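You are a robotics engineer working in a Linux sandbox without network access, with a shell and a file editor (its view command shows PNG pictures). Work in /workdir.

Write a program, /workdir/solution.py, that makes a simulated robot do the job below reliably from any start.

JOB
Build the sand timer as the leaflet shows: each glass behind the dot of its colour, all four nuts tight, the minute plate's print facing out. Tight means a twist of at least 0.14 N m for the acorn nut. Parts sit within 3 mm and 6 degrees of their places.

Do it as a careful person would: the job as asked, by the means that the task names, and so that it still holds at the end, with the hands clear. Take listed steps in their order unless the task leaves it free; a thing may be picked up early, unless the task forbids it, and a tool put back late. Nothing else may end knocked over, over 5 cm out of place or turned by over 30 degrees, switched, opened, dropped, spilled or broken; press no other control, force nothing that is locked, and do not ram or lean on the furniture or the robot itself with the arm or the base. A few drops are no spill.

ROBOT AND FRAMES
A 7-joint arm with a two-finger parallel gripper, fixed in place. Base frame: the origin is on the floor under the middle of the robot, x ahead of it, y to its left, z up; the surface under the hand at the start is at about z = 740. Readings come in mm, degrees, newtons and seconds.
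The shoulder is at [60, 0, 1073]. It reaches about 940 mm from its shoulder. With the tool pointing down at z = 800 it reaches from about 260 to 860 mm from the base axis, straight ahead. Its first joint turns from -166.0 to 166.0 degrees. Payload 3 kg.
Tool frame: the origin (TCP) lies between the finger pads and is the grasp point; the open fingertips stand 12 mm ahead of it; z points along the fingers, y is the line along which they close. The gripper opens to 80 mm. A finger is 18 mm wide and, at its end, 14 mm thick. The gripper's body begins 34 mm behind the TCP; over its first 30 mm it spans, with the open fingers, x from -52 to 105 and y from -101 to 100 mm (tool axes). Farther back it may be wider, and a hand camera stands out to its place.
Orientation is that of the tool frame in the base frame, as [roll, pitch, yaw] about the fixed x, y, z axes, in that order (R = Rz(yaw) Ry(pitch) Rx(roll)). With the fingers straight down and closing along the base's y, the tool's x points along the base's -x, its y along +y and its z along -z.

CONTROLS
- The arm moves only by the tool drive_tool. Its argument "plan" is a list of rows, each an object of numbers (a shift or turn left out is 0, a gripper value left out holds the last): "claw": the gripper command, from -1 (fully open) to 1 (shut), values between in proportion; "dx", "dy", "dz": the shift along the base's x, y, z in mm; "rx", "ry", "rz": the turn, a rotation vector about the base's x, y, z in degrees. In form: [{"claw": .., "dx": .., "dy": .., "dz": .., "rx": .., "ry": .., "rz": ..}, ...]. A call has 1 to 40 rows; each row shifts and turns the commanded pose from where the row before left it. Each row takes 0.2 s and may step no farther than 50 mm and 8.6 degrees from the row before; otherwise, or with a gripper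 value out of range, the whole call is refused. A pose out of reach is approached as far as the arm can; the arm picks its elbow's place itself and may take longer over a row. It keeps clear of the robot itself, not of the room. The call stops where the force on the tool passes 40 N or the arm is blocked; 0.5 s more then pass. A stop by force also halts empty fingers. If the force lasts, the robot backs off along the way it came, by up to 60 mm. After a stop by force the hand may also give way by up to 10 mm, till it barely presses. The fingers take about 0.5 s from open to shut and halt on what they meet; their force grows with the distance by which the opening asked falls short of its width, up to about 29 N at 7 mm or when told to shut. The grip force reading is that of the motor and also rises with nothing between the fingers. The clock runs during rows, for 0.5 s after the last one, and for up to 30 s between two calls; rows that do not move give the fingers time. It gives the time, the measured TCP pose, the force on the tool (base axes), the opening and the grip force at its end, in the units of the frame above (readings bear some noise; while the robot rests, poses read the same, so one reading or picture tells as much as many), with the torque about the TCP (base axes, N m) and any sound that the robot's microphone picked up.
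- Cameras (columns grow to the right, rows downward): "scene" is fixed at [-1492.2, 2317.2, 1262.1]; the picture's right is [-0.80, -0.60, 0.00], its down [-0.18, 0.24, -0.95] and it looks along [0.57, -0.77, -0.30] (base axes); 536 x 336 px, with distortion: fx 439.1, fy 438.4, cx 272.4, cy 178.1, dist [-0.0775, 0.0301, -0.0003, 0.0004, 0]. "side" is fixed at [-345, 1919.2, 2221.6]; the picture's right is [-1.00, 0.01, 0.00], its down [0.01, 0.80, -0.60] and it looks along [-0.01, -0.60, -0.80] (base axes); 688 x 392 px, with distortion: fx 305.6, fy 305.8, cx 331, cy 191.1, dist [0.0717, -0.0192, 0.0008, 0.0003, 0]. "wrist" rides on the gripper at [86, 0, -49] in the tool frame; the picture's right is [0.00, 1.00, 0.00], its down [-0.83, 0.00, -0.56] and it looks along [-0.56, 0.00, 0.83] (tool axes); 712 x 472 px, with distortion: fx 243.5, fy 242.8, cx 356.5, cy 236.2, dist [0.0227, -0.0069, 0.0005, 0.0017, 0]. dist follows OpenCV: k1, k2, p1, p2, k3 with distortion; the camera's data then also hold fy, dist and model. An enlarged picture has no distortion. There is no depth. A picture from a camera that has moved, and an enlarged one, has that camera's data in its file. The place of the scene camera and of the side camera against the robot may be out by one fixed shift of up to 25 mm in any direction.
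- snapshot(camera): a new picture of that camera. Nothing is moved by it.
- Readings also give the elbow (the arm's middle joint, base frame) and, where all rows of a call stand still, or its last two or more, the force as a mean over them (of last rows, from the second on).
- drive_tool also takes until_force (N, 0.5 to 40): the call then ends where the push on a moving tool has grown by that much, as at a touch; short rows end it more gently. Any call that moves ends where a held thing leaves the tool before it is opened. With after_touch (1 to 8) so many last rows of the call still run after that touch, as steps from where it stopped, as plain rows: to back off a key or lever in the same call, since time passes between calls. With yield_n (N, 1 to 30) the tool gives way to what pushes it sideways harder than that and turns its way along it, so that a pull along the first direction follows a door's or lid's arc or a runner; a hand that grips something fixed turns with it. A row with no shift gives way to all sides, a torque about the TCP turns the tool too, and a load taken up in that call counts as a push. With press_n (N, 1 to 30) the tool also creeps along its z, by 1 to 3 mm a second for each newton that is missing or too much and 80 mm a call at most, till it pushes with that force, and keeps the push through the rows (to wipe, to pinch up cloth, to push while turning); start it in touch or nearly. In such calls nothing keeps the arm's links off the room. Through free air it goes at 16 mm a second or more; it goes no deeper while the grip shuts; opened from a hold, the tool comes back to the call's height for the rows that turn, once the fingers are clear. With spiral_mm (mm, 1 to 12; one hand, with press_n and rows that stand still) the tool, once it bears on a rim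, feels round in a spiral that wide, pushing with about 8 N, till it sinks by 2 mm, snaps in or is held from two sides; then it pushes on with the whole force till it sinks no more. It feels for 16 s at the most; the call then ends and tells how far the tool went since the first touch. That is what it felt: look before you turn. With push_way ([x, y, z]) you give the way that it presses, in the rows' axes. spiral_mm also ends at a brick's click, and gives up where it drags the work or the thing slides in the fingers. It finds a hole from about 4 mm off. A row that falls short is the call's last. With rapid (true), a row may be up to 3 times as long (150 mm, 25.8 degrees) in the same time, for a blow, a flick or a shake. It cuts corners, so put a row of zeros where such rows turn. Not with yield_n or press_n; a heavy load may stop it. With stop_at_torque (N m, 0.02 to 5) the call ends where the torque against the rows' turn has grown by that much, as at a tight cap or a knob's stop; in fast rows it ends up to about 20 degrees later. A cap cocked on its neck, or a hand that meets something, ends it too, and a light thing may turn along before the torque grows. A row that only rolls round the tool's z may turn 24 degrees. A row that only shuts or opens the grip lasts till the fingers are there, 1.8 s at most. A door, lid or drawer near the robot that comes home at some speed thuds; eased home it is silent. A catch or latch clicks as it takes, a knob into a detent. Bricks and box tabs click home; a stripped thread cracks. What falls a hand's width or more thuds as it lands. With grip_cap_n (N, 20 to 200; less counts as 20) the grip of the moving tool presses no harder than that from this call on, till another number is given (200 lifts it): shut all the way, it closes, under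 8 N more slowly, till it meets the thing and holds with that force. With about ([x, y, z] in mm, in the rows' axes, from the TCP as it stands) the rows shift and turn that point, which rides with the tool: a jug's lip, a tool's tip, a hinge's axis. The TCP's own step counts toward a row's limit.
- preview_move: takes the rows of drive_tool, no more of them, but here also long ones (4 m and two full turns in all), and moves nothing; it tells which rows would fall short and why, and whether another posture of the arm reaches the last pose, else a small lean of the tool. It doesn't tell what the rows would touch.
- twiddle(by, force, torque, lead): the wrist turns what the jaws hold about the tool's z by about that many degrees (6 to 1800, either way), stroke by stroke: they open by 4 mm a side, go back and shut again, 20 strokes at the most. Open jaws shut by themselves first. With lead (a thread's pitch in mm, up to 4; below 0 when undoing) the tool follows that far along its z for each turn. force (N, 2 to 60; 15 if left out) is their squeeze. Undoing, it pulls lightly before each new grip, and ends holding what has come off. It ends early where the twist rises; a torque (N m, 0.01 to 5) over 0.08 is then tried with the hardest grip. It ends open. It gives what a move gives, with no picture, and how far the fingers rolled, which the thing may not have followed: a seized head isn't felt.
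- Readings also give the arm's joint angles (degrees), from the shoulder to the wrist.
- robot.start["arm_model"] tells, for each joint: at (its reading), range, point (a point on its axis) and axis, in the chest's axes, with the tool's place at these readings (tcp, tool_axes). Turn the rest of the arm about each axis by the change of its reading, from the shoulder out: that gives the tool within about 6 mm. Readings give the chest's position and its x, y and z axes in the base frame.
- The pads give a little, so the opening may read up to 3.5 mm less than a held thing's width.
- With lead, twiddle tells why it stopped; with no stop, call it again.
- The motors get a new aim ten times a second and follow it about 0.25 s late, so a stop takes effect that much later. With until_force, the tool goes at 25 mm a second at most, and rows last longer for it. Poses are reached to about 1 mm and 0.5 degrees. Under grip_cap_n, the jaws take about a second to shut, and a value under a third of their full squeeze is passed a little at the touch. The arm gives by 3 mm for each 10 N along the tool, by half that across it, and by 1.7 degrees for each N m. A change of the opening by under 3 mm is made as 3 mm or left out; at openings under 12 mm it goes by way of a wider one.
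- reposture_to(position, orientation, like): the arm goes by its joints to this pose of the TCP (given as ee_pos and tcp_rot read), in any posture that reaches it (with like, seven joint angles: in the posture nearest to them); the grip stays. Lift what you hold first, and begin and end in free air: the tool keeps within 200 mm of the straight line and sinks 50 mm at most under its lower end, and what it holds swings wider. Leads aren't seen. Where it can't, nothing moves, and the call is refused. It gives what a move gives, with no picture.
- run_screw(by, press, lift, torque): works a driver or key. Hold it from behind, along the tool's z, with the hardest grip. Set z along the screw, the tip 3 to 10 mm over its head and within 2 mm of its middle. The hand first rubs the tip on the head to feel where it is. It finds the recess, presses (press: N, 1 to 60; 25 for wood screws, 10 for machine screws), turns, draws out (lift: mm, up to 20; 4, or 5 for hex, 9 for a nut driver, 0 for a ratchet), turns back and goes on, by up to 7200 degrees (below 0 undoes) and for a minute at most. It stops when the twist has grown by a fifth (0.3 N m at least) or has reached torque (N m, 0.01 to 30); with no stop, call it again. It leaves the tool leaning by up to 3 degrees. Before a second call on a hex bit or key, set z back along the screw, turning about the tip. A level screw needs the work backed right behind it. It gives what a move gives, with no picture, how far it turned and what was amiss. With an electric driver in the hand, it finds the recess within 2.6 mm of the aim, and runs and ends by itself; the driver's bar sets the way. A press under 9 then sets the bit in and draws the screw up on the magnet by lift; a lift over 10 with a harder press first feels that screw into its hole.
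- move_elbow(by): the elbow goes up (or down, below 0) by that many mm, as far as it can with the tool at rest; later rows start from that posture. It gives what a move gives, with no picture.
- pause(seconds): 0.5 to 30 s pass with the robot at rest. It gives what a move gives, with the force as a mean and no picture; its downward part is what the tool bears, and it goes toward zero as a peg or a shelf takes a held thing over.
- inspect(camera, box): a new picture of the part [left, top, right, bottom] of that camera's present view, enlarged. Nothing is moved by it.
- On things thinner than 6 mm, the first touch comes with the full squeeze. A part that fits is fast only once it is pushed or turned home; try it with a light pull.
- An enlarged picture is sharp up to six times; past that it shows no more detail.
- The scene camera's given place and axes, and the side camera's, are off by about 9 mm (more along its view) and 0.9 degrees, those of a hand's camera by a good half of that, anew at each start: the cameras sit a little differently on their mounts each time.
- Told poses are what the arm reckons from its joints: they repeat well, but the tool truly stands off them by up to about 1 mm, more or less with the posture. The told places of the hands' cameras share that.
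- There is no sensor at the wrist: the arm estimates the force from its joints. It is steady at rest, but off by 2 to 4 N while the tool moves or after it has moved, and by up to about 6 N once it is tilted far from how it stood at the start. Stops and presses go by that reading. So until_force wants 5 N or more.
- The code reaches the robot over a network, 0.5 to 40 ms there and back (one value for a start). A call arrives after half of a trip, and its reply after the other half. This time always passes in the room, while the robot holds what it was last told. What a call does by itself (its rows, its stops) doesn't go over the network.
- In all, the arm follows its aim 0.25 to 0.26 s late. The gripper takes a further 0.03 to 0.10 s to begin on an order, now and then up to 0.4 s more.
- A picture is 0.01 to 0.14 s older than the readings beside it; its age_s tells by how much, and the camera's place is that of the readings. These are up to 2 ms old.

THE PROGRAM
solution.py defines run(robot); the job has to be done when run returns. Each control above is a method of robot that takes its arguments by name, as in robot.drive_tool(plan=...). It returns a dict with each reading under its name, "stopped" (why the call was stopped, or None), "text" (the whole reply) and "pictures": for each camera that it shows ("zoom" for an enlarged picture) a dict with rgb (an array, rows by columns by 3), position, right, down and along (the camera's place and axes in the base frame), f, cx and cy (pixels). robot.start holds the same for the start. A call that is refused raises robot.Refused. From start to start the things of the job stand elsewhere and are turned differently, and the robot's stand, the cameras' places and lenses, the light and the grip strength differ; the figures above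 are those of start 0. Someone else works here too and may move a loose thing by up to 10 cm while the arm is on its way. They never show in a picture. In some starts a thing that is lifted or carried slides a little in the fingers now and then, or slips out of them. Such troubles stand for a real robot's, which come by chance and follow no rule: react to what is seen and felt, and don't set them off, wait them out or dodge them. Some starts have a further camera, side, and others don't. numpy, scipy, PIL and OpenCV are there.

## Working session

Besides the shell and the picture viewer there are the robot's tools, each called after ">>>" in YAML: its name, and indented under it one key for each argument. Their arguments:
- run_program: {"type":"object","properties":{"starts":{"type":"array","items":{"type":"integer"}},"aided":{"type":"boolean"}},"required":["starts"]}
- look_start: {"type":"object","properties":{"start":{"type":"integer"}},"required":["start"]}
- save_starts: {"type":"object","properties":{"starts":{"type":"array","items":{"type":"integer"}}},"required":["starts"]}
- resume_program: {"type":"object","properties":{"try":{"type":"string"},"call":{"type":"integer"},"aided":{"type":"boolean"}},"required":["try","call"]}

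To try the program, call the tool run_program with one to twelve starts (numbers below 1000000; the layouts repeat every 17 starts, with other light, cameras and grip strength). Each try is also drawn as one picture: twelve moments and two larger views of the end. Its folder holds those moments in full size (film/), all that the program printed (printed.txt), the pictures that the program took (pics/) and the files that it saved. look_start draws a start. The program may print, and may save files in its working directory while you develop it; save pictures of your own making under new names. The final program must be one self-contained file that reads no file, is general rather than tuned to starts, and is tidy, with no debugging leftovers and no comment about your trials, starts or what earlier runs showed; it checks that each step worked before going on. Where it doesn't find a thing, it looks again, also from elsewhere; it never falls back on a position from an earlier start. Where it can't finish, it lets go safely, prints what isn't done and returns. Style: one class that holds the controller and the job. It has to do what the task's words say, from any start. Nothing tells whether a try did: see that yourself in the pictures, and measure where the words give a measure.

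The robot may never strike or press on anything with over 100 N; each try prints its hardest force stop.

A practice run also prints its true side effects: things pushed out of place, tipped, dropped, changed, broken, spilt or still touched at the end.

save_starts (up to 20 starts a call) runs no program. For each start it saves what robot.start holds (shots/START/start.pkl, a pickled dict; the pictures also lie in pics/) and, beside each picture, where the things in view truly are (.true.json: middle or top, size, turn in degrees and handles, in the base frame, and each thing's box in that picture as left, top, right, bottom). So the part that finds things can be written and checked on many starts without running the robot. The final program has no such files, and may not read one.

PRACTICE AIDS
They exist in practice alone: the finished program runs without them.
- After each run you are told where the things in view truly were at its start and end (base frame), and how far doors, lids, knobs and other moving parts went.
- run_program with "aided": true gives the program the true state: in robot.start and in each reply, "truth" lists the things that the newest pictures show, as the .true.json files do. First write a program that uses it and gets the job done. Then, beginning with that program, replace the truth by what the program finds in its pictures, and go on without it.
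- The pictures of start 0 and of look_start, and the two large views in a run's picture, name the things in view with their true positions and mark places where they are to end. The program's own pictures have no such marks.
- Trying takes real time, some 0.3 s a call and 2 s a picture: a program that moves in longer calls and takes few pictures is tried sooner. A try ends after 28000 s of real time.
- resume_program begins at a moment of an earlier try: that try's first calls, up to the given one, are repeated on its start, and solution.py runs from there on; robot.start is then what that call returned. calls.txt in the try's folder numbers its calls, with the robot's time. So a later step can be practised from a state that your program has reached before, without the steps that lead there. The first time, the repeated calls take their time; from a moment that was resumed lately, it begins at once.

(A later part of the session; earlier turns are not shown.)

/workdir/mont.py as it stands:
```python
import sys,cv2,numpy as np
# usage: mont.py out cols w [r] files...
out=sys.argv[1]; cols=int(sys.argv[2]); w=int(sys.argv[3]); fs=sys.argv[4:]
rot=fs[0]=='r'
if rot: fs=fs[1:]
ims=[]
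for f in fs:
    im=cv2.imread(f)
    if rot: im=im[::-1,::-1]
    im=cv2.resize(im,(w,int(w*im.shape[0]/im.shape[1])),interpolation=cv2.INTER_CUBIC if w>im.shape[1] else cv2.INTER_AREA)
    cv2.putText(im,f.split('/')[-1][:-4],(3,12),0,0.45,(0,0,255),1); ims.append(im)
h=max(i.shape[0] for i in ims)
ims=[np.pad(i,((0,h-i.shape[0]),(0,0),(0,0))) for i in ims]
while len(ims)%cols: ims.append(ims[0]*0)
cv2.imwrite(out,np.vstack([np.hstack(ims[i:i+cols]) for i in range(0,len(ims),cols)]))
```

>>> run_program:
  starts: [0]

```text
start 0: the program ran to its end; ended at 38 s after 44 calls; force stops 0; side effects: none; picture: runs/005_start0/film.png
truly, at the start (base frame, mm): timer base middle [591.0, -55.0, 808.0], turned 169.0 degrees; cork seat middle [575.0, 134.0, 750.0], turned 59.0 degrees; blue sand glass middle [705.0, 300.0, 793.0], turned 90.0 degrees; steel cap middle [424.0, 133.0, 753.0], turned -48.0 degrees; cork seat middle [870.0, 317.0, 750.0], turned 102.0 degrees; yellow sand glass middle [660.0, 74.0, 787.0], turned 147.0 degrees; steel cap middle [518.0, 261.0, 753.0], turned -25.0 degrees; cork seat middle [791.0, 323.0, 750.0], turned 147.0 degrees; red sand glass middle [705.0, 370.0, 793.0], turned 90.0 degrees; steel cap middle [498.0, 351.0, 753.0], turned -31.0 degrees; spindle middle [752.0, -257.0, 796.0], turned 86.0 degrees; spindle middle [748.0, -317.0, 796.0], turned 86.0 degrees; spindle middle [744.0, -376.0, 796.0], turned 86.0 degrees; spindle middle [740.0, -436.0, 796.0], turned 86.0 degrees; timer top middle [470.0, -298.0, 746.0], turned 94.0 degrees; minute plate middle [750.0, 11.0, 761.0], turned -104.0 degrees
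truly, at the end (base frame, mm): timer base middle [591.0, -55.0, 808.0], turned 169.0 degrees; cork seat middle [575.0, 134.0, 750.0], turned 59.0 degrees; blue sand glass middle [705.0, 300.0, 793.0], turned 90.0 degrees; cork seat middle [870.0, 317.0, 750.0], turned 102.0 degrees; yellow sand glass middle [660.0, 74.0, 787.0], turned 147.0 degrees; cork seat middle [791.0, 323.0, 750.0], turned 147.0 degrees; red sand glass middle [705.0, 370.0, 793.0], turned 90.0 degrees; spindle middle [752.0, -257.0, 796.0], turned 86.0 degrees; spindle middle [748.0, -317.0, 796.0], turned 86.0 degrees; spindle middle [744.0, -376.0, 796.0], turned 86.0 degrees; spindle middle [740.0, -436.0, 796.0], turned 86.0 degrees; timer top middle [470.0, -298.0, 746.0], turned 94.0 degrees; minute plate middle [750.0, 11.0, 761.0], turned -104.0 degrees; acorn nut middle [594.0, -179.0, 750.0], turned 113.0 degrees; acorn nut middle [678.0, -178.0, 750.0], turned 147.0 degrees; acorn nut middle [562.0, -262.0, 754.0], turned 80.0 degrees
7 at its end (1 is at the shoulder); short by 2.0 mm and 17.0 degrees; another posture of the arm reaches the last pose)', 'pictures': {}}
real 1.7473933696746826
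repost 23.5 [600.1, 99.7, 949.7] [-179.9, 0.2, 0.1] [0.3, -1.0, 0.8] [5.9, 9.4, 4.6, 125.8, -0.9, 45.0, -169.1]
time: 23.5
ee_pos: [600.1, 99.7, 949.7]
tcp_rot: [-179.9, 0.2, 0.1]
ft_force: [0.3, -1.0, 0.8]
moment: [0.0, 0.15, -0.14]
finger_gap: 80.0
grasp_force: 0.1
joint angles: [5.9, 9.4, 4.6, 125.8, -0.9, 45.0, -169.1]
elbow: [191.9, 20.0, 1370.9]
chest position: [0.1, -0.0, 1073.1]
chest axes: [[1.0, 0.0, 0.0], [0.0, 1.0, 0.0], [0.0, 0.0, 1.0]]
repost 28.4 [599.9, 99.7, 949.9] [179.8, 0.0, -179.8] [1.0, -0.4, 0.5] [31.4, 9.9, -21.2, 126.0, 5.4, 44.8, 6.5]
go [600 100 900] -> [599.9, 100.0, 900.4] [-179.6, -0.1, 179.7] None [0.2, -1.0, -0.1] 80.0 29.3 []
 29.3 [599.9, 100.0, 900.4] [-179.6, -0.1, 179.7] [0.2, -1.0, -0.1] [30.6, 15.5, -19.9, 127.1, 7.7, 38.7, 5.5]
go [700 200 950] -> [700.0, 200.6, 950.3] [179.9, -0.1, -179.9] None [-0.1, -0.4, -1.4] 80.0 30.6 []
 30.6 [700.0, 200.6, 950.3] [179.9, -0.1, -179.9] [-0.1, -0.4, -1.4] [31.2, 29.2, -16.1, 97.1, 9.6, 55.1, 11.5]
go [ 500 -200  950] -> [499.7, -201.0, 950.4] [179.6, 0.2, -179.8] None [0.0, -0.1, 0.6] 80.0 33.2 []
 33.2 [499.7, -201.0, 950.4] [179.6, 0.2, -179.8] [0.0, -0.1, 0.6] [10.5, -0.8, -35.2, 139.1, 0.0, 41.6, -24.9]
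real 9.432758092880249
1.00 times; it has an f, cx and cy of its own {'position': array([ 413.9, -201.6,  998.8]), 'right': array([-0.0032,  1.    ,  0.0074]), 'down': array([ 0.8258, -0.0016,  0.5641]), 'along': array([ 0.564 ,  0.0078, -0.8258]), 'f': 243.8, 'cx': 359.8, 'cy': 238.1, 'age_s': 0.05, 'rgb': (475, 712, 3)}
2.38 times; it has an f, cx and cy of its own {'position': array([ 414.1, -201.9,  998.8]), 'right': array([-0.0027,  1.    ,  0.0068]), 'down': array([ 0.826 , -0.0016,  0.5637]), 'along': array([ 0.5637,  0.0071, -0.826 ]), 'f': 578.9, 'cx': 723.8, 'cy': 322.8, 'age_s': 0.023, 'rgb': (475, 712, 3)}
15.81 times; it has an f, cx and cy of its own {'position': array([ 414.1, -201.9,  998.8]), 'right': array([-0.0025,  1.    ,  0.0066]), 'down': array([ 0.8261, -0.0016,  0.5636]), 'along': array([ 0.5636,  0.0068, -0.8261]), 'f': 3850.7, 'cx': 4055.1, 'cy': 2136.5, 'age_s': 0.043, 'rgb': (475, 712, 3)} dict_keys(['stopped', 'text', '15.81 times; it has an f, cx and cy of its own', 'pictures'])
real 2.342017650604248
0 34.2 40.1 0.1
0.5 35.1 19.9 0.0
0.9 36.1 4.0 0.2
1 36.9 0.0 23.2
-1 38.1 80.0 0.1
```

```bash
cd /workdir; cat runs/005*/printed.txt | cut -c1-700
```

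```text
go [600 100 950] -> [600.5, 100.4, 949.4] [-179.9, 0.0, 179.9] None [-0.2, -1.7, 0.6] 80.0 1.6 []
pause 2.6 [600.2, 100.2, 949.5] [-180.0, 0.1, 180.0] [-0.6, -1.3, 1.1] [22.5, 9.5, -12.1, 126.0, 2.8, 44.7, 8.6]
pause 3.6 [600.2, 100.2, 949.5] [-180.0, 0.1, 180.0] [-0.6, -1.6, 1.3] [22.5, 9.5, -12.1, 126.0, 2.8, 44.7, 8.6]
pause 4.6 [600.2, 100.2, 949.5] [-180.0, 0.1, 180.0] [-0.8, -1.5, 1.4] [22.5, 9.5, -12.1, 126.0, 2.8, 44.7, 8.6]
zero 5.4 [600.2, 100.2, 949.5] [-180.0, 0.1, 180.0] [-0.6, -1.3, 1.4] [22.5, 9.5, -12.1, 126.0, 2.8, 44.7, 8.6]
zero 6.1 [600.2, 100.2, 949.5] [-180.0, 0.1, 180.0] [-0.5, -1.4, 1.5] [22.5, 9.5, -12.1, 126.0, 2.8, 44.7, 8.6]
go [600 100 950] -> [600.2, 100.2, 949.5] [-180.0, 0.1, 180.0] None [-0.7, -1.3, 1.4] 80.0 6.8 []
go [600 100 950] -> [599.4, 99.7, 950.6] [-180.0, 0.1, 179.9] None [0.1, -0.7, 0.9] 80.0 7.6 []
go [600 100 950] -> [600.0, 100.1, 950.5] [-180.0, 0.0, 179.9] None [0.1, -1.2, 0.9] 80.0 8.3 []
dx.2 9.0 [600.0, 100.0, 950.6] [-180.0, 0.1, 179.9] [0.2, -1.3, 1.1] [22.5, 9.4, -12.1, 126.0, 2.8, 44.8, 8.6]
dx.2 9.8 [600.0, 100.0, 950.6] [-180.0, 0.1, 179.9] [0.2, -1.3, 1.1] [22.5, 9.4, -12.1, 126.0, 2.8, 44.8, 8.6]
dx.2 10.5 [600.0, 100.0, 950.6] [-180.0, 0.1, 179.9] [0.3, -1.1, 1.1] [22.5, 9.4, -12.1, 126.0, 2.8, 44.8, 8.6]
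dx.2 11.2 [600.0, 100.0, 950.6] [-180.0, 0.1, 179.9] [0.2, -1.4, 1.2] [22.5, 9.4, -12.1, 126.0, 2.8, 44.8, 8.6]
dx.2 12.0 [601.2, 100.2, 949.9] [-180.0, 0.1, 179.9] [0.5, -0.1, 0.7] [22.4, 9.6, -12.1, 125.8, 2.8, 44.8, 8.5]
dy-.5 12.7 [601.4, 100.0, 950.3] [-180.0, 0.1, 179.9] [1.0, -0.2, 0.6] [22.4, 9.6, -12.1, 125.8, 2.8, 44.8, 8.5]
dy-.5 13.4 [601.3, 98.4, 950.2] [-180.0, 0.1, 180.0] [0.0, -0.3, 0.2] [22.3, 9.5, -12.2, 125.9, 2.8, 44.8, 8.4]
dy-.5 14.2 [601.3, 98.5, 950.2] [-180.0, 0.1, 179.9] [-0.2, -0.5, 0.1] [22.3, 9.5, -12.2, 125.9, 2.8, 44.8, 8.4]
dy-.5 14.9 [601.3, 98.5, 950.2] [-180.0, 0.1, 179.9] [0.0, -0.6, 0.2] [22.3, 9.5, -12.2, 125.9, 2.8, 44.8, 8.4]
dy-.5 15.6 [601.8, 97.6, 950.2] [-180.0, 0.1, 179.9] [-0.2, -0.6, 0.6] [22.3, 9.6, -12.2, 125.8, 2.9, 44.8, 8.3]
rx.2 16.4 [601.7, 97.5, 950.1] [179.6, -0.3, -180.0] [1.1, -0.7, 0.5] [22.1, 9.7, -12.1, 125.6, 3.5, 45.2, 7.7]
rx.2 17.1 [601.8, 97.5, 950.2] [179.6, -0.2, 179.9] [1.0, -0.5, 0.6] [22.1, 9.7, -12.1, 125.6, 3.5, 45.1, 7.7]
rx.2 17.8 [601.8, 97.5, 950.2] [179.6, -0.2, 179.9] [1.1, -0.5, 0.7] [22.1, 9.7, -12.1, 125.6, 3.5, 45.1, 7.7]
rx.2 18.6 [601.8, 97.5, 950.1] [179.2, -0.6, 179.9] [0.5, -1.0, 0.4] [21.9, 9.8, -12.1, 125.4, 4.1, 45.5, 7.1]
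real 12.996275186538696
{'stopped': None, 'text': 'would fall short: row 2 (row 2: the arm is stretched; short by 42.0 mm and 0.0 degrees; no clear posture reaches the last pose from here)', 'would fall short': 'row 2 (row 2: the arm is stretched; short by 42.0 mm and 0.0 degrees; no clear posture reaches the last pose from here)', 'pictures': {}}
{'stopped': None, 'text': 'every row is in reach', 'every row is in reach': '', 'pictures': {}}
{'stopped': None, 'text': 'would fall short: row 2 (row 2: joint 2, 7 at its end (1 is at the shoulder); short by 2.0 mm and 17.0 degrees; another posture of the arm reaches the last pose)', 'would fall short': 'row 2 (row 2: joint 2, 7 at its end (1 is at the shoulder); short by 2.0 mm and 17.0 degrees; another posture of the arm reaches the last pose)', 'pictures': {}}
real 1.7473933696746826
repost 23.5 [600.1, 99.7, 949.7] [-179.9, 0.2, 0.1] [0.3, -1.0, 0.8] [5.9, 9.4, 4.6, 125.8, -0.9, 45.0, -169.1]
time: 23.5
ee_pos: [600.1, 99.7, 949.7]
tcp_rot: [-179.9, 0.2, 0.1]
ft_force: [0.3, -1.0, 0.8]
moment: [0.0, 0.15, -0.14]
finger_gap: 80.0
grasp_force: 0.1
joint angles: [5.9, 9.4, 4.6, 125.8, -0.9, 45.0, -169.1]
elbow: [191.9, 20.0, 1370.9]
chest position: [0.1, -0.0, 1073.1]
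chest axes: [[1.0, 0.0, 0.0], [0.0, 1.0, 0.0], [0.0, 0.0, 1.0]]
repost 28.4 [599.9, 99.7, 949.9] [179.8, 0.0, -179.8] [1.0, -0.4, 0.5] [31.4, 9.9, -21.2, 126.0, 5.4, 44.8, 6.5]
go [600 100 900] -> [599.9, 100.0, 900.4] [-179.6, -0.1, 179.7] None [0.2, -1.0, -0.1] 80.0 29.3 []
 29.3 [599.9, 100.0, 900.4] [-179.6, -0.1, 179.7] [0.2, -1.0, -0.1] [30.6, 15.5, -19.9, 127.1, 7.7, 38.7, 5.5]
go [700 200 950] -> [700.0, 200.6, 950.3] [179.9, -0.1, -179.9] None [-0.1, -0.4, -1.4] 80.0 30.6 []
 30.6 [700.0, 200.6, 950.3] [179.9, -0.1, -179.9] [-0.1, -0.4, -1.4] [31.2, 29.2, -16.1, 97.1, 9.6, 55.1, 11.5]
go [ 500 -200  950] -> [499.7, -201.0, 950.4] [179.6, 0.2, -179.8] None [0.0, -0.1, 0.6] 80.0 33.2 []
 33.2 [499.7, -201.0, 950.4] [179.6, 0.2, -179.8] [0.0, -0.1, 0.6] [10.5, -0.8, -35.2, 139.1, 0.0, 41.6, -24.9]
real 9.432758092880249
1.00 times; it has an f, cx and cy of its own {'position': array([ 413.9, -201.6,  998.8]), 'right': array([-0.0032,  1.    ,  0.0074]), 'down': array([ 0.8258, -0.0016,  0.5641]), 'along': array([ 0.564 ,  0.0078, -0.8258]), 'f': 243.8, 'cx': 359.8, 'cy': 238.1, 'age_s': 0.05, 'rgb': (475, 712, 3)}
2.38 times; it has an f, cx and cy of its own {'position': array([ 414.1, -201.9,  998.8]), 'right': array([-0.0027,  1.    ,  0.0068]), 'down': array([ 0.826 , -0.0016,  0.5637]), 'along': array([ 0.5637,  0.0071, -0.826 ]), 'f': 578.9, 'cx': 723.8, 'cy': 322.8, 'age_s': 0.023, 'rgb': (475, 712, 3)}
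15.81 times; it has an f, cx and cy of its own {'position': array([ 414.1, -201.9,  998.8]), 'right': array([-0.0025,  1.    ,  0.0066]), 'down': array([ 0.8261, -0.0016,  0.5636]), 'along': array([ 0.5636,  0.0068, -0.8261]), 'f': 3850.7, 'cx': 4055.1, 'cy': 2136.5, 'age_s': 0.043, 'rgb': (475, 712, 3)} dict_keys(['stopped', 'text', '15.81 times; it has an f, cx and cy of its own', 'pictures'])
real 2.342017650604248
0 34.2 40.1 0.1
0.5 35.1 19.9 0.0
0.9 36.1 4.0 0.2
1 36.9 0.0 23.2
-1 38.1 80.0 0.1
```

```bash
cd /workdir; cat > lib0.py <<'EOF'
import numpy as np, cv2, json, pickle, time
from scipy.spatial.transform import Rotation as Rot
def Rz(a): return Rot.from_euler('z',a,degrees=True).as_matrix()
def Ry(a): return Rot.from_euler('y',a,degrees=True).as_matrix()
def Rx(a): return Rot.from_euler('x',a,degrees=True).as_matrix()
DOWN=np.diag([-1.,1,-1])
def project(c,P):
    P=np.atleast_2d(P)-c['position']
    x=P@c['right']/(P@c['along']); y=P@c['down']/(P@c['along'])
    k1,k2,p1,p2,k3=c.get('dist',np.zeros(5)); r2=x*x+y*y; g=1+k1*r2+k2*r2*r2+k3*r2**3
    return np.c_[c['f']*(x*g+2*p1*x*y+p2*(r2+2*x*x))+c['cx'],c.get('fy',c['f'])*(y*g+p1*(r2+2*y*y)+2*p2*x*y)+c['cy']]
class B:
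    def __init__(s,robot,start=None):
        s.r=robot; s.last=robot.start; s.ap=s.p; s.aR=s.R; s.shots=[]; s.log=[]
        s.start=start or robot.start
    @property
    def p(s): return np.array(s.last['ee_pos'],float)
    @property
    def R(s): return Rot.from_euler('xyz',s.last['tcp_rot'],degrees=True).as_matrix()
    def show(s,tag=''):
        l=s.last; print(tag,'t',l['time'],l['ee_pos'],l['tcp_rot'],'F',l['ft_force'],'M',l['moment'],'gap',l['finger_gap'],l['grasp_force'],l['stopped'],[x for x in l['text'].split('\n') if x.split(':')[0] not in ('time','ee_pos','tcp_rot','ft_force','moment','finger_gap','grasp_force','joint angles','elbow','chest position','chest axes') and not x.startswith('joints allow')])
    def go(s,p,R=None,claw=None,step=45,still=0,quiet=False,**kw):
        R=s.aR if R is None else R
        d=np.array(p,float)-s.ap; rv=Rot.from_matrix(R@s.aR.T).as_rotvec(degrees=True)
        n=int(max(1,np.ceil(np.linalg.norm(d)/step),np.ceil(np.linalg.norm(rv)/8)))
        row=dict(zip(['dx','dy','dz','rx','ry','rz'],[float(v) for v in np.r_[d,rv]/n]))
        if claw is not None: row['claw']=claw
        s.last=s.r.drive_tool(plan=[row]*n+[{'dx':0}]*still,**kw)
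        s.ap,s.aR=np.array(p,float),R
        if s.last['stopped']: s.ap=s.p
        s.log.append((s.last['joint angles'],s.last['ee_pos'],s.last['tcp_rot']))
        if not quiet: s.show('go %s'%np.round(p,1))
        return s.last
    def grip(s,gap,**kw):
        s.last=s.r.drive_tool(plan=[{'claw':1-gap/40}],**kw); s.show('grip')
    def cam(s):
        c=dict(s.start['pictures']['wrist'])
        R0=Rot.from_euler('xyz',s.start['tcp_rot'],degrees=True).as_matrix(); M=s.R@R0.T
        c['position']=s.p+M@(c['position']-s.start['ee_pos'])
        for k in ('right','down','along'): c[k]=M@c[k]
        return c
    def zoom(s,P,h,name,asp=1.5):
        u,v=project(s.cam(),P)[0]; H,W=472,712
        u=np.clip(u,asp*h,W-asp*h); v=np.clip(v,h,H-h)
        r=s.r.inspect(camera='wrist',box=[int(u-asp*h),int(v-h),int(u+asp*h),int(v+h)])
        s.shots.append(dict(name=name,pic=r['pictures']['zoom'],p=s.p,R=s.R,gap=s.last['finger_gap']))
    def dump(s): pickle.dump(dict(shots=s.shots,log=s.log),open('shots.pkl','wb'))
    def aimcam(s,P,dist,yaw,pitch,roll=0,off=-8):
        R=Rz(yaw)@Ry(pitch)@Rx(roll)@DOWN
        a=np.radians(34.2+off)
        return np.array(P)-R@(np.array([86,0,-49])+dist*np.array([-np.sin(a),0,np.cos(a)])),R
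EOF
cat lib0.py > solution.py; cat >> solution.py <<'EOF'
def run(robot):
    b=B(robot)
    C=[591,-55,760]
    b.zoom(b.p+b.R@[0,40,0],40,'fingerA'); b.zoom(b.p+b.R@[0,-40,0],40,'fingerB')
    for yaw,pitch in [(-60,0),(-60,25),(0,25),(0,0),(0,-20),(90,0),(90,25),(170,0),(170,25)]:
        p,R=b.aimcam(C,250 if pitch>=0 else 300,yaw,pitch)
        b.go(p,R,still=2); b.zoom(C,110,'base')
    b.go([500,-200,1000],Rz(90)@DOWN)
    for yaw,pitch in [(90,0),(45,25),(0,0)]:
        p,R=b.aimcam([470,-298,752],200,yaw,pitch); b.go(p,R,still=2); b.zoom([470,-298,752],130,'top')
    b.go([540,-300,900],Ry(-30)@DOWN)
    b.go([540,-300,830],Ry(-30)@DOWN,still=2)
    b.zoom([748,-317,796],55,'spindle'); b.zoom([562,-262,754],45,'nut')
    b.go([480,-262,800],Ry(-25)@DOWN,still=2); b.zoom([562,-262,754],40,'nut')
    b.go([562,-262,800],DOWN,still=2); b.zoom([562,-262,754],40,'nut')
    b.go([740,-317,900],DOWN)if 0 else None
    b.go([562,-262,920],DOWN)
    b.go([748,-317,900],DOWN,still=2); b.zoom([748,-317,844],40,'spindle')
    b.go([500,200,1000],DOWN)
    b.go([518,261,810],DOWN,still=2); b.zoom([518,261,753],40,'cap')
    b.go([440,261,800],Ry(-25)@DOWN,still=2); b.zoom([518,261,753],40,'cap')
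    b.go([440,261,950],DOWN)
    b.go([575,134,900],Rz(-90)@DOWN)
    b.go([575,134,810],Rz(-90)@DOWN,still=2); b.zoom([575,134,753],40,'cork')
    b.go([575,170,900],Rz(-90)@DOWN,still=2); b.zoom([575,134,753],40,'cork'); b.zoom([660,74,787],70,'yellow')
    b.go([575,200,900],Rz(-50)@Ry(-25)@DOWN)
    b.go([575,200,850],Rz(-55)@Ry(-35)@DOWN,still=2); b.zoom([660,74,787],70,'yellow'); b.zoom([750,11,761],70,'plate')
    b.dump()
EOF
```

```text
(no output)
```

>>> run_program:
  starts: [0]

```text
start 0: the program ran to its end; ended at 55 s after 54 calls; force stops 0; side effects: none; picture: runs/006_start0/film.png
truly, at the start (base frame, mm): timer base middle [591.0, -55.0, 808.0], turned 169.0 degrees; cork seat middle [575.0, 134.0, 750.0], turned 59.0 degrees; blue sand glass middle [705.0, 300.0, 793.0], turned 90.0 degrees; steel cap middle [424.0, 133.0, 753.0], turned -48.0 degrees; cork seat middle [870.0, 317.0, 750.0], turned 102.0 degrees; yellow sand glass middle [660.0, 74.0, 787.0], turned 147.0 degrees; steel cap middle [518.0, 261.0, 753.0], turned -25.0 degrees; cork seat middle [791.0, 323.0, 750.0], turned 147.0 degrees; red sand glass middle [705.0, 370.0, 793.0], turned 90.0 degrees; steel cap middle [498.0, 351.0, 753.0], turned -31.0 degrees; spindle middle [752.0, -257.0, 796.0], turned 86.0 degrees; spindle middle [748.0, -317.0, 796.0], turned 86.0 degrees; spindle middle [744.0, -376.0, 796.0], turned 86.0 degrees; spindle middle [740.0, -436.0, 796.0], turned 86.0 degrees; timer top middle [470.0, -298.0, 746.0], turned 94.0 degrees; minute plate middle [750.0, 11.0, 761.0], turned -104.0 degrees
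truly, at the end (base frame, mm): timer base middle [591.0, -55.0, 808.0], turned 169.0 degrees; cork seat middle [575.0, 134.0, 750.0], turned 59.0 degrees; blue sand glass middle [705.0, 300.0, 793.0], turned 90.0 degrees; steel cap middle [424.0, 133.0, 753.0], turned -48.0 degrees; cork seat middle [870.0, 317.0, 750.0], turned 102.0 degrees; yellow sand glass middle [660.0, 74.0, 787.0], turned 147.0 degrees; cork seat middle [791.0, 323.0, 750.0], turned 147.0 degrees; red sand glass middle [705.0, 370.0, 793.0], turned 90.0 degrees; spindle middle [752.0, -257.0, 796.0], turned 86.0 degrees; spindle middle [748.0, -317.0, 796.0], turned 86.0 degrees; spindle middle [744.0, -376.0, 796.0], turned 86.0 degrees; spindle middle [740.0, -436.0, 796.0], turned 86.0 degrees; timer top middle [470.0, -298.0, 746.0], turned 94.0 degrees; minute plate middle [750.0, 11.0, 761.0], turned -104.0 degrees; acorn nut middle [594.0, -179.0, 750.0], turned 113.0 degrees; acorn nut middle [678.0, -178.0, 750.0], turned 147.0 degrees
[ 540 -300  900] t 31.0 [539.5, -299.4, 900.7] [-179.5, 29.7, -179.7] F [1.4, 0.5, 0.4] M [-0.13, 0.33, -0.07] gap 80.0 0.1 None []
go [ 540 -300  830] t 32.3 [539.2, -299.7, 830.6] [-179.9, 30.0, -179.9] F [1.8, -0.7, -0.1] M [-0.11, 0.24, 0.03] gap 80.0 0.0 None ['mean force: [1.51, -0.56, -0.18]']
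go [ 480 -262  800] t 33.7 [479.3, -261.8, 799.9] [-179.9, 24.7, -180.0] F [0.4, -0.6, 0.6] M [0.02, 0.18, 0.08] gap 80.0 0.0 None ['mean force: [0.23, -0.26, 0.33]']
go [ 562 -262  800] t 35.5 [562.1, -261.2, 799.8] [-179.8, -0.2, -179.9] F [-0.2, -0.4, -0.1] M [-0.12, 0.06, -0.11] gap 80.0 0.0 None ['mean force: [0.19, -0.35, 0.12]']
go [ 562 -262  920] t 36.6 [561.5, -261.7, 919.9] [-179.8, -0.1, -180.0] F [0.2, -0.8, -0.2] M [-0.04, 0.13, -0.19] gap 80.0 0.1 None []
go [ 748 -317  900] t 38.6 [747.6, -316.0, 900.2] [-179.8, -0.2, -179.9] F [0.2, -0.1, 0.0] M [-0.03, 0.14, -0.03] gap 80.0 0.0 None ['mean force: [1.01, -0.22, 0.17]']
go [ 500  200 1000] t 41.9 [499.5, 200.9, 1000.3] [-179.8, -0.1, -179.9] F [1.6, -0.1, 0.2] M [-0.15, 0.14, -0.2] gap 80.0 0.2 None []
go [518 261 810] t 43.8 [517.2, 261.4, 810.7] [-179.9, -0.2, -179.9] F [0.5, 0.2, 0.1] M [0.0, 0.1, -0.04] gap 80.0 0.0 None ['mean force: [0.73, 0.19, -0.33]']
go [440 261 800] t 45.6 [439.7, 261.5, 801.0] [180.0, 24.7, 179.9] F [-0.1, 0.0, 1.2] M [-0.06, 0.06, 0.08] gap 80.0 0.1 None ['mean force: [-0.02, -0.16, 1.14]']
go [440 261 950] t 47.3 [439.0, 261.6, 950.6] [-179.9, -0.3, 180.0] F [1.3, 0.1, -0.1] M [0.05, 0.22, -0.05] gap 80.0 0.2 None []
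go [575 134 900] t 50.2 [573.7, 134.5, 900.2] [-179.7, -0.3, 90.2] F [0.7, -0.7, 0.9] M [0.1, 0.17, -0.05] gap 80.0 0.1 None []
go [575 134 810] t 51.1 [573.9, 133.1, 833.8] [-179.8, -0.6, 90.3] F [0.2, -1.7, 0.0] M [0.08, 0.07, -0.1] gap 80.0 0.0 None ['out of reach, approached as far as the arm can: row 2 (row 2: joint 1, 7 at its end (1 is at the shoulder); short by 24.0 mm and 1.0 degrees)']
go [575 170 900] t 52.7 [573.8, 168.9, 924.1] [-179.9, -0.6, 90.3] F [0.0, -0.3, 0.5] M [0.04, 0.14, -0.21] gap 80.0 0.0 None ['mean force: [0.08, -0.16, 0.85]']
go [575 200 900] t 54.5 [573.9, 199.2, 923.9] [-179.4, 24.4, 130.5] F [0.6, 0.6, -0.2] M [-0.14, 0.1, -0.05] gap 80.0 0.1 None []
go [575 200 850] t 55.3 [574.5, 197.9, 909.1] [-178.7, 27.0, 129.3] F [0.1, 0.8, -0.1] M [-0.22, 0.15, -0.04] gap 80.0 0.1 None ['out of reach, approached as far as the arm can: row 1 (row 1: joint 1, 7 at its end (1 is at the shoulder); short by 10.0 mm and 3.0 degrees)']
```

```bash
cd /workdir; python3 -c "
import pickle
d=pickle.load(open('runs/006_start0/shots.pkl','rb'))
for l in d['log']: print(l)
"; grep -n "reach" runs/006_start0/printed.txt | cut -c1-60,150-330;  P=runs/006_start0/pics; F=($(ls $P/*zoom.png)); python3 mont.py v/a.png 4 356 r ${F[@]}
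```

```text
([14.8, 6.8, -18.5, 132.4, 3.3, 41.4, 54.0], [578.6, -33.4, 935.3], [-179.9, -0.2, 120.0])
([0.7, 23.5, -17.7, 107.6, 25.1, 70.9, 30.4], [616.2, -99.5, 929.2], [180.0, -24.8, 120.2])
([4.1, 30.5, -10.4, 94.7, 2.5, 80.2, -7.2], [642.2, -54.9, 929.4], [-179.8, -25.0, -179.9])
([5.2, 4.9, -11.3, 134.8, 1.3, 40.5, -7.3], [565.5, -54.3, 935.3], [-179.9, 0.0, -179.8])
([3.0, -16.8, -12.3, 164.8, -1.6, 11.8, -8.1], [470.8, -55.1, 951.3], [-179.9, 20.1, -179.8])
([17.4, 9.8, -26.0, 129.1, 6.7, 42.3, -103.3], [590.1, -78.6, 935.5], [180.0, 0.2, -89.9])
([36.7, 12.3, -31.5, 128.5, -26.2, 46.5, -65.4], [590.7, -2.5, 929.6], [-179.9, -25.2, -89.9])
([11.0, 12.4, -17.3, 124.8, 5.7, 43.3, -180.1], [614.3, -58.7, 935.3], [-179.8, -0.1, -10.0])
([10.1, -1.4, -19.7, 155.1, -24.4, 1.1, -155.8], [539.1, -45.1, 929.8], [180.0, -25.2, -9.7])
([0.2, -6.6, -24.4, 136.9, -3.9, 49.0, -111.4], [498.9, -199.2, 1000.2], [-179.9, -0.3, -90.1])
([-7.4, 12.5, -27.9, 136.1, 10.3, 33.0, -133.5], [469.3, -299.7, 882.7], [-180.0, -0.3, -89.9])
([18.6, 23.8, -43.2, 127.9, -10.4, 44.2, -60.5], [507.3, -260.1, 872.2], [-179.9, -25.1, -134.8])
([7.1, 14.8, -42.0, 135.9, 17.0, 34.5, -48.2], [467.6, -297.9, 882.4], [-179.9, -0.4, -179.9])
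([-10.7, 14.9, -18.8, 132.5, 72.1, 18.7, -94.7], [539.5, -299.4, 900.7], [-179.5, 29.7, -179.7])
([-12.5, 25.4, -16.6, 127.6, 90.5, 19.7, -111.5], [539.2, -299.7, 830.6], [-179.9, 30.0, -179.9])
([-11.1, 23.4, -15.5, 136.2, 96.8, 16.0, -118.0], [479.3, -261.8, 799.9], [-179.9, 24.7, -180.0])
([8.9, 35.9, -34.7, 121.0, 36.3, 33.8, -51.9], [562.1, -261.2, 799.8], [-179.8, -0.2, -179.9])
([18.7, 21.5, -47.3, 122.7, 22.3, 44.5, -42.8], [561.5, -261.7, 919.9], [-179.8, -0.1, -180.0])
([-3.1, 54.4, -33.9, 68.5, 29.6, 65.6, -37.8], [747.6, -316.0, 900.2], [-179.8, -0.2, -179.9])
([56.4, -6.6, -31.6, 136.3, -4.7, 49.6, 28.0], [499.5, 200.9, 1000.3], [-179.8, -0.1, -179.9])
([56.2, 26.0, -24.2, 130.6, 22.8, 27.6, 13.6], [517.2, 261.4, 810.7], [-179.9, -0.2, -179.9])
([79.5, 27.2, -32.2, 152.3, 24.5, -12.5, 27.6], [439.7, 261.5, 801.0], [180.0, 24.7, 179.9])
([109.8, -15.6, -76.0, 142.4, -22.0, 44.0, 50.6], [439.0, 261.6, 950.6], [-179.9, -0.3, 180.0])
([147.9, -17.8, -133.7, 130.3, -19.9, 39.2, 118.3], [573.7, 134.5, 900.2], [-179.7, -0.3, 90.2])
([163.8, -23.8, -151.2, 130.4, -21.3, 30.3, 118.8], [573.9, 133.1, 833.8], [-179.8, -0.6, 90.3])
([153.1, -15.2, -134.8, 128.2, -15.2, 41.9, 118.4], [573.8, 168.9, 924.1], [-179.9, -0.6, 90.3])
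([153.2, -20.1, -125.4, 126.7, -56.0, 50.7, 115.5], [573.9, 199.2, 923.9], [-179.4, 24.4, 130.5])
([163.5, -19.4, -135.7, 126.3, -56.7, 50.2, 118.5], [574.5, 197.9, 909.1], [-178.7, 27.0, 129.3])
25:go [575 134 810] t 51.1 [573.9, 133.1, 833.8] [-179.8, -0ached as far as the arm can: row 2 (row 2: joint 1, 7 at its end (1 is at the shoulder); short by 24.0 mm and 1.0 degrees)']
28:go [575 200 850] t 55.3 [574.5, 197.9, 909.1] [-178.7, 27proached as far as the arm can: row 1 (row 1: joint 1, 7 at its end (1 is at the shoulder); short by 10.0 mm and 3.0 degrees)']
```

View /workdir/v/a.png

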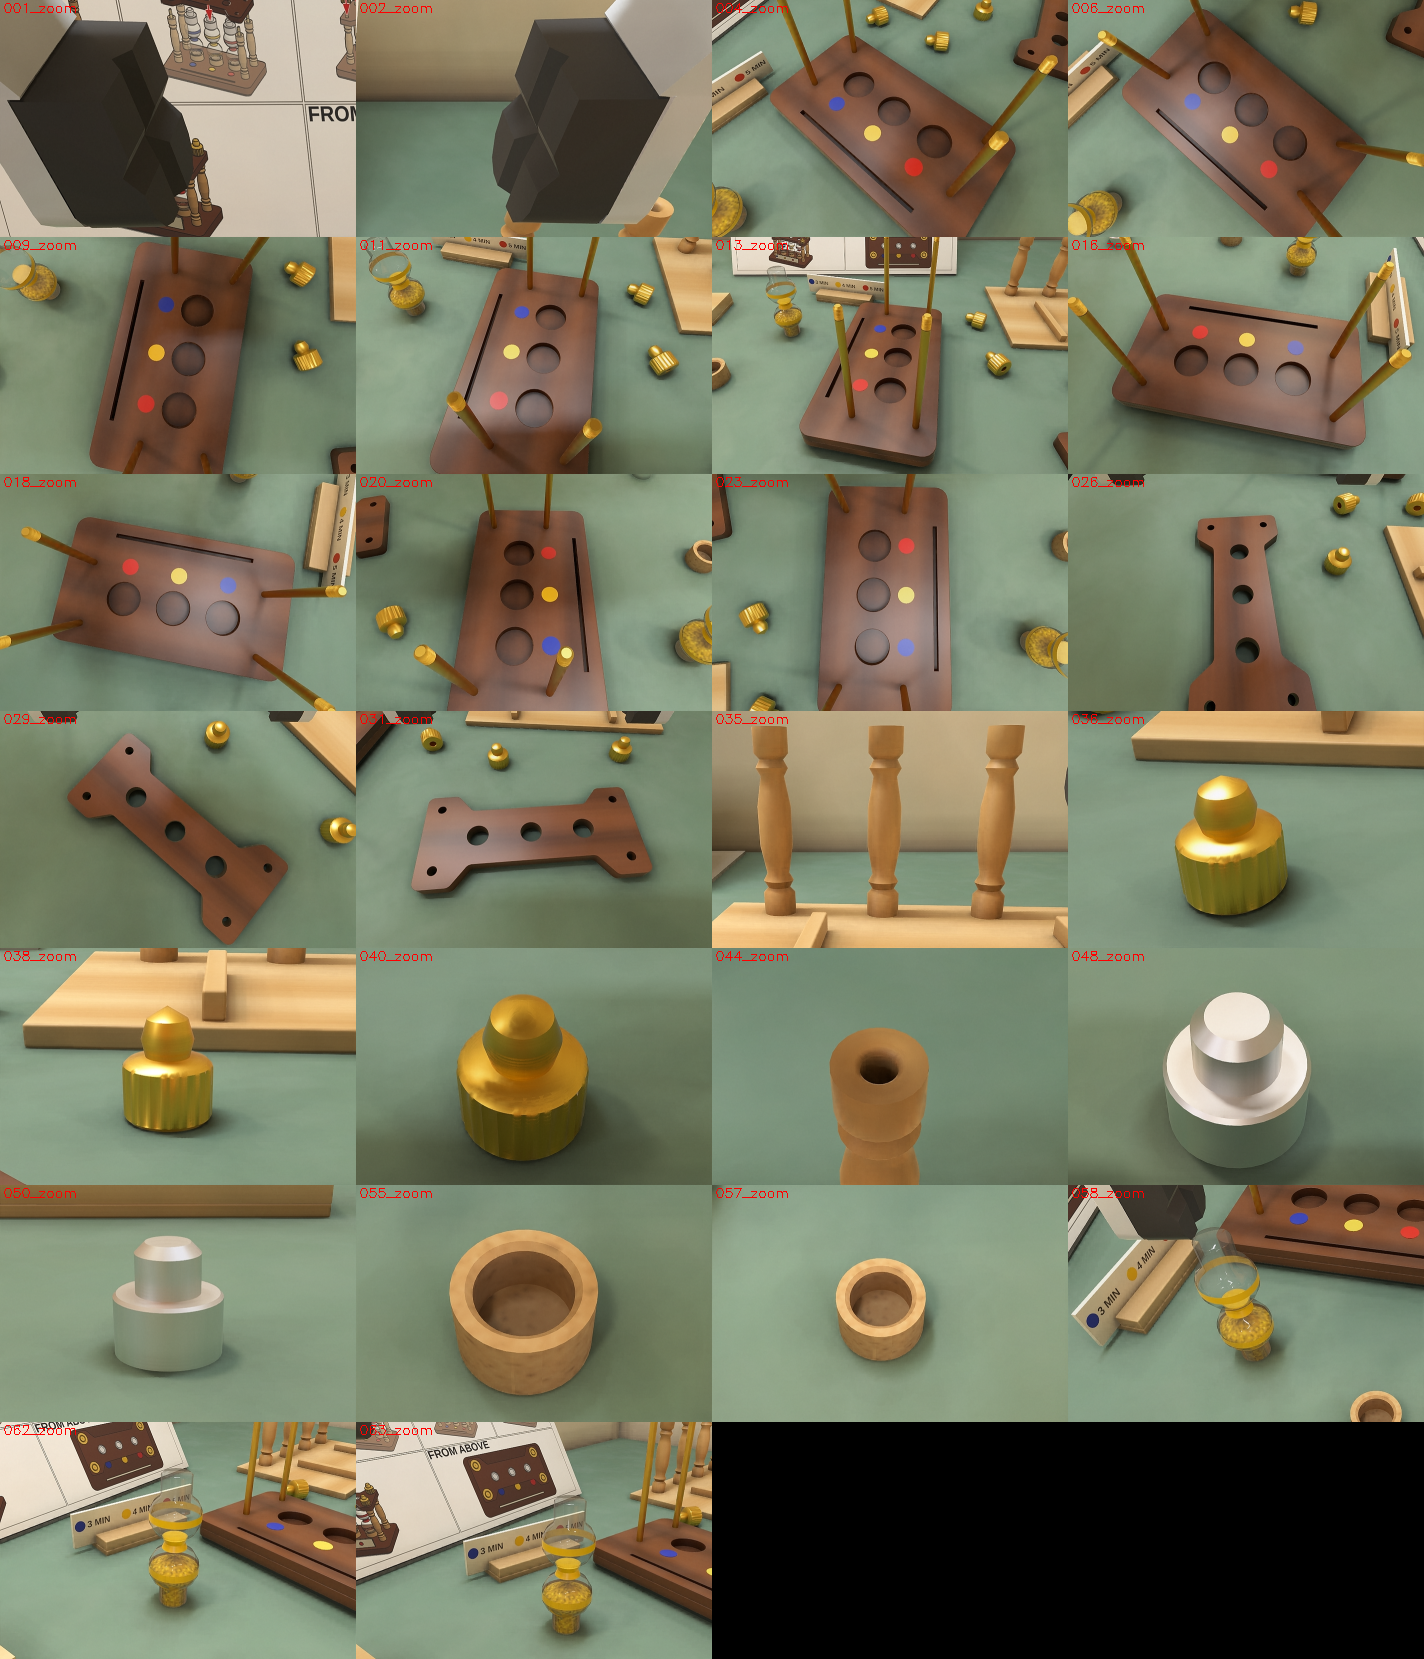

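```bash
cd /workdir; cat > meas.py <<'EOF'
import pickle,numpy as np,cv2
from scipy.optimize import least_squares
from scipy.spatial.transform import Rotation as Rot
d=pickle.load(open('runs/006_start0/shots.pkl','rb'))
S=d['shots']
def told(pic):
    T=np.eye(4); M=np.c_[pic['right'],pic['down'],pic['along']]; u,_,v=np.linalg.svd(M); T[:3,:3]=u@v; T[:3,3]=pic['position']; return T
def pose(x):
    T=np.eye(4); T[:3,:3]=Rot.from_rotvec(x[3:6]).as_matrix(); T[:3,3]=x[:3]; return T
def proj(pic,T,P):
    Q=(np.atleast_2d(P)-T[:3,3])@T[:3,:3]
    return Q[:,:2]/Q[:,2:]*pic['f']+[pic['cx'],pic['cy']]
def back(pic,T,uv,z):
    r=np.c_[(np.atleast_2d(uv)-[pic['cx'],pic['cy']])/pic['f'],np.ones(len(np.atleast_2d(uv)))]@T[:3,:3].T
    return T[:3,3]+r*((z-T[2,3])/r[:,2])[:,None]
def ortho(pic,T,W,z,half,s=4):
    xs=np.arange(-half[0],half[0],1/s); ys=np.arange(half[1],-half[1],-1/s)
    X,Y=np.meshgrid(xs,ys); P=np.c_[X.ravel(),Y.ravel(),np.full(X.size,z)]@W[:3,:3].T+W[:3,3]
    uv=proj(pic,T,P).astype(np.float32).reshape(*X.shape,2)
    return cv2.remap(pic['rgb'],uv[...,0],uv[...,1],cv2.INTER_CUBIC)
if __name__=='__main__':
    obs=[]
    W=pose([591,-55,740,0,0,np.radians(169)])
    for s in S:
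        if s['name']!='base': continue
        pic=s['pic']; T=told(pic); im=cv2.GaussianBlur(pic['rgb'].astype(np.float32),(0,0),1)
        r,g,b=im.transpose(2,0,1)
        for k,(f,x) in enumerate([(b-r,-45),((r+g)/2-b+.5*g,0),(r-g,45)]):
            c=proj(pic,T,W[:3,:3]@[x,-16,20]+W[:3,3])[0].astype(int); h=45
            sub=f[c[1]-h:c[1]+h,c[0]-h:c[0]+h]; t=(np.percentile(sub,95)+np.median(sub))/2
            n,l,st,ce=cv2.connectedComponentsWithStats((sub>t).astype(np.uint8))
            i=1+np.argmin(np.linalg.norm(ce[1:]-h,axis=1)+1e3*(st[1:,4]<200))
            obs.append((pic,T,k,ce[i]+c-h,st[i,4]))
    def res(x):
        M=pose(x[:6]); W=pose([x[6],x[7],x[8],0,0,x[9]])
        return np.concatenate([proj(p,T@M,W[:3,:3]@[(k-1)*x[10],0,0]+W[:3,3])[0]-uv for p,T,k,uv,a in obs])
    r=least_squares(res,[0]*6+[593,-40,760,np.radians(169),45],loss='soft_l1',x_scale=[1,1,1,.005,.005,.005,1,1,1,.01,1])
    print(r.x[:3],np.degrees(r.x[3:6]),r.x[6:9],np.degrees(r.x[9]),r.x[10]); print(np.round(r.fun.reshape(-1,6),1))
    J=r.jac; print(np.sqrt(np.diag(np.linalg.inv(J.T@J)))*[1,1,1,57,57,57,1,1,1,57,1])
    pickle.dump(r.x,open('v/cal0.pkl','wb'))
    from lib0 import *
    st=pickle.load(open('shots/0/start.pkl','rb')); am=st['arm_model']
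    for q,p,e in d['log'][::3]:
        T=np.eye(4)
        for a,pt,dq in zip(am['axis'],am['point'],np.radians(np.array(q)-am['at'])):
            R=Rot.from_rotvec(np.array(a)*dq).as_matrix(); E=np.eye(4); E[:3,:3]=R; E[:3,3]=pt-R@pt; T=T@E
        print(np.round(T[:3,:3]@am['tcp']+T[:3,3]+st['chest position']-p,1))
EOF
python3 meas.py
```

```text
[0.03706451 0.56912351 9.68197088] [-0.05016271 -0.58336701  1.06996514] [595.35603755 -37.85337992 762.24270804] 168.20340549718892 45.09024542556841
[[-0.1  0.1  0.   0.1  0.   0.3]
 [ 0.2 -0.1  0.  -0.2 -0.  -0.1]
 [-0.1  0.4 -0.1  0.3 -0.   0.3]
 [ 0.2  0.1  0.3 -0.1  0.5 -0.1]
 [-0.2 -0.  -0.   0.   0.2  0.1]
 [ 0.4  0.   0.5 -0.3  0.4 -0.5]
 [-0.4 -0.6 -0.5 -0.5 -0.3 -0.4]
 [-0.4  0.  -0.3  0.  -0.3  0.1]
 [ 0.1  0.4  0.1  0.2 -0.   0.3]]
[ 1.97198026  2.50364514 18.66919172  0.37579929  0.66290288  1.74072683
  0.4218098   1.38128744  0.45309035  1.8076317   3.51055469]
[-0.1 -0.2  0.3]
[-0.3 -0.2 -0.4]
[-0.1  0.1  0. ]
[-0.2 -0.2 -0.1]
[-0.2 -0.2  0.1]
[-0.1  0.1 -0.1]
[-0.4 -0.8 -0.1]
[-0.1  0.5  0.3]
[ 0.3 -0.3 -0.1]
[ 0.6 -0.2  0.7]
```

```bash
cd /workdir; python3 - <<'EOF'
import re
s=open('meas.py').read()
s=s.replace("for p,T,k,uv,a in obs])","for p,T,k,uv,a in obs]+[x[:3]/3*.3,np.degrees(x[3:6])/.35*.3])").replace("print(np.round(r.fun.reshape(-1,6),1))","print(np.std(r.fun))")
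s=s[:s.index("    from lib0")]
open('meas.py','w').write(s)
EOF
python3 meas.py; cat > m2.py <<'EOF'
from meas import *
x=pickle.load(open('v/cal0.pkl','rb')); M=pose(x[:6]); W=pose([x[6],x[7],0,0,0,x[9]])
def grid(im,half,s):
    im=im.copy()
    for X in range(-int(half[0]//10)*10,int(half[0]),10):
        u=int((X+half[0])*s); cv2.line(im,(u,0),(u,8),(255,255,255)); cv2.putText(im,str(X),(u-8,20),0,.35,(255,255,255))
        for Y in range(-int(half[1]//10)*10,int(half[1]),10):
            v=int((half[1]-Y)*s); im[v:v+2,u:u+2]=255; cv2.putText(im,str(Y),(0,v+3),0,.35,(255,255,255))
    return im
B=[s for s in S if s['name']=='base']
o=[ortho(s['pic'],told(s['pic'])@M,W,x[8],(120,100),6).astype(float) for s in B]
m=np.median([o[i] for i in (0,2,5,6,8)],axis=0).astype(np.uint8)
cv2.imwrite('v/a.png',grid(m,(120,100),6)[60:960,:,::-1])
EOF
python3 m2.py
```

```text
[-0.81436169  1.43136175  1.17377629] [-0.1436049  -0.26168821  0.20720756] [595.25474557 -37.19015841 762.31802712] 169.10943501111296 46.69254705318029
0.2680328700816147
[1.5148696  1.72944191 8.56182209 0.32654341 0.40236204 0.89530173
 0.30958348 0.61439981 0.4243692  0.92355432 1.612339  ]
```

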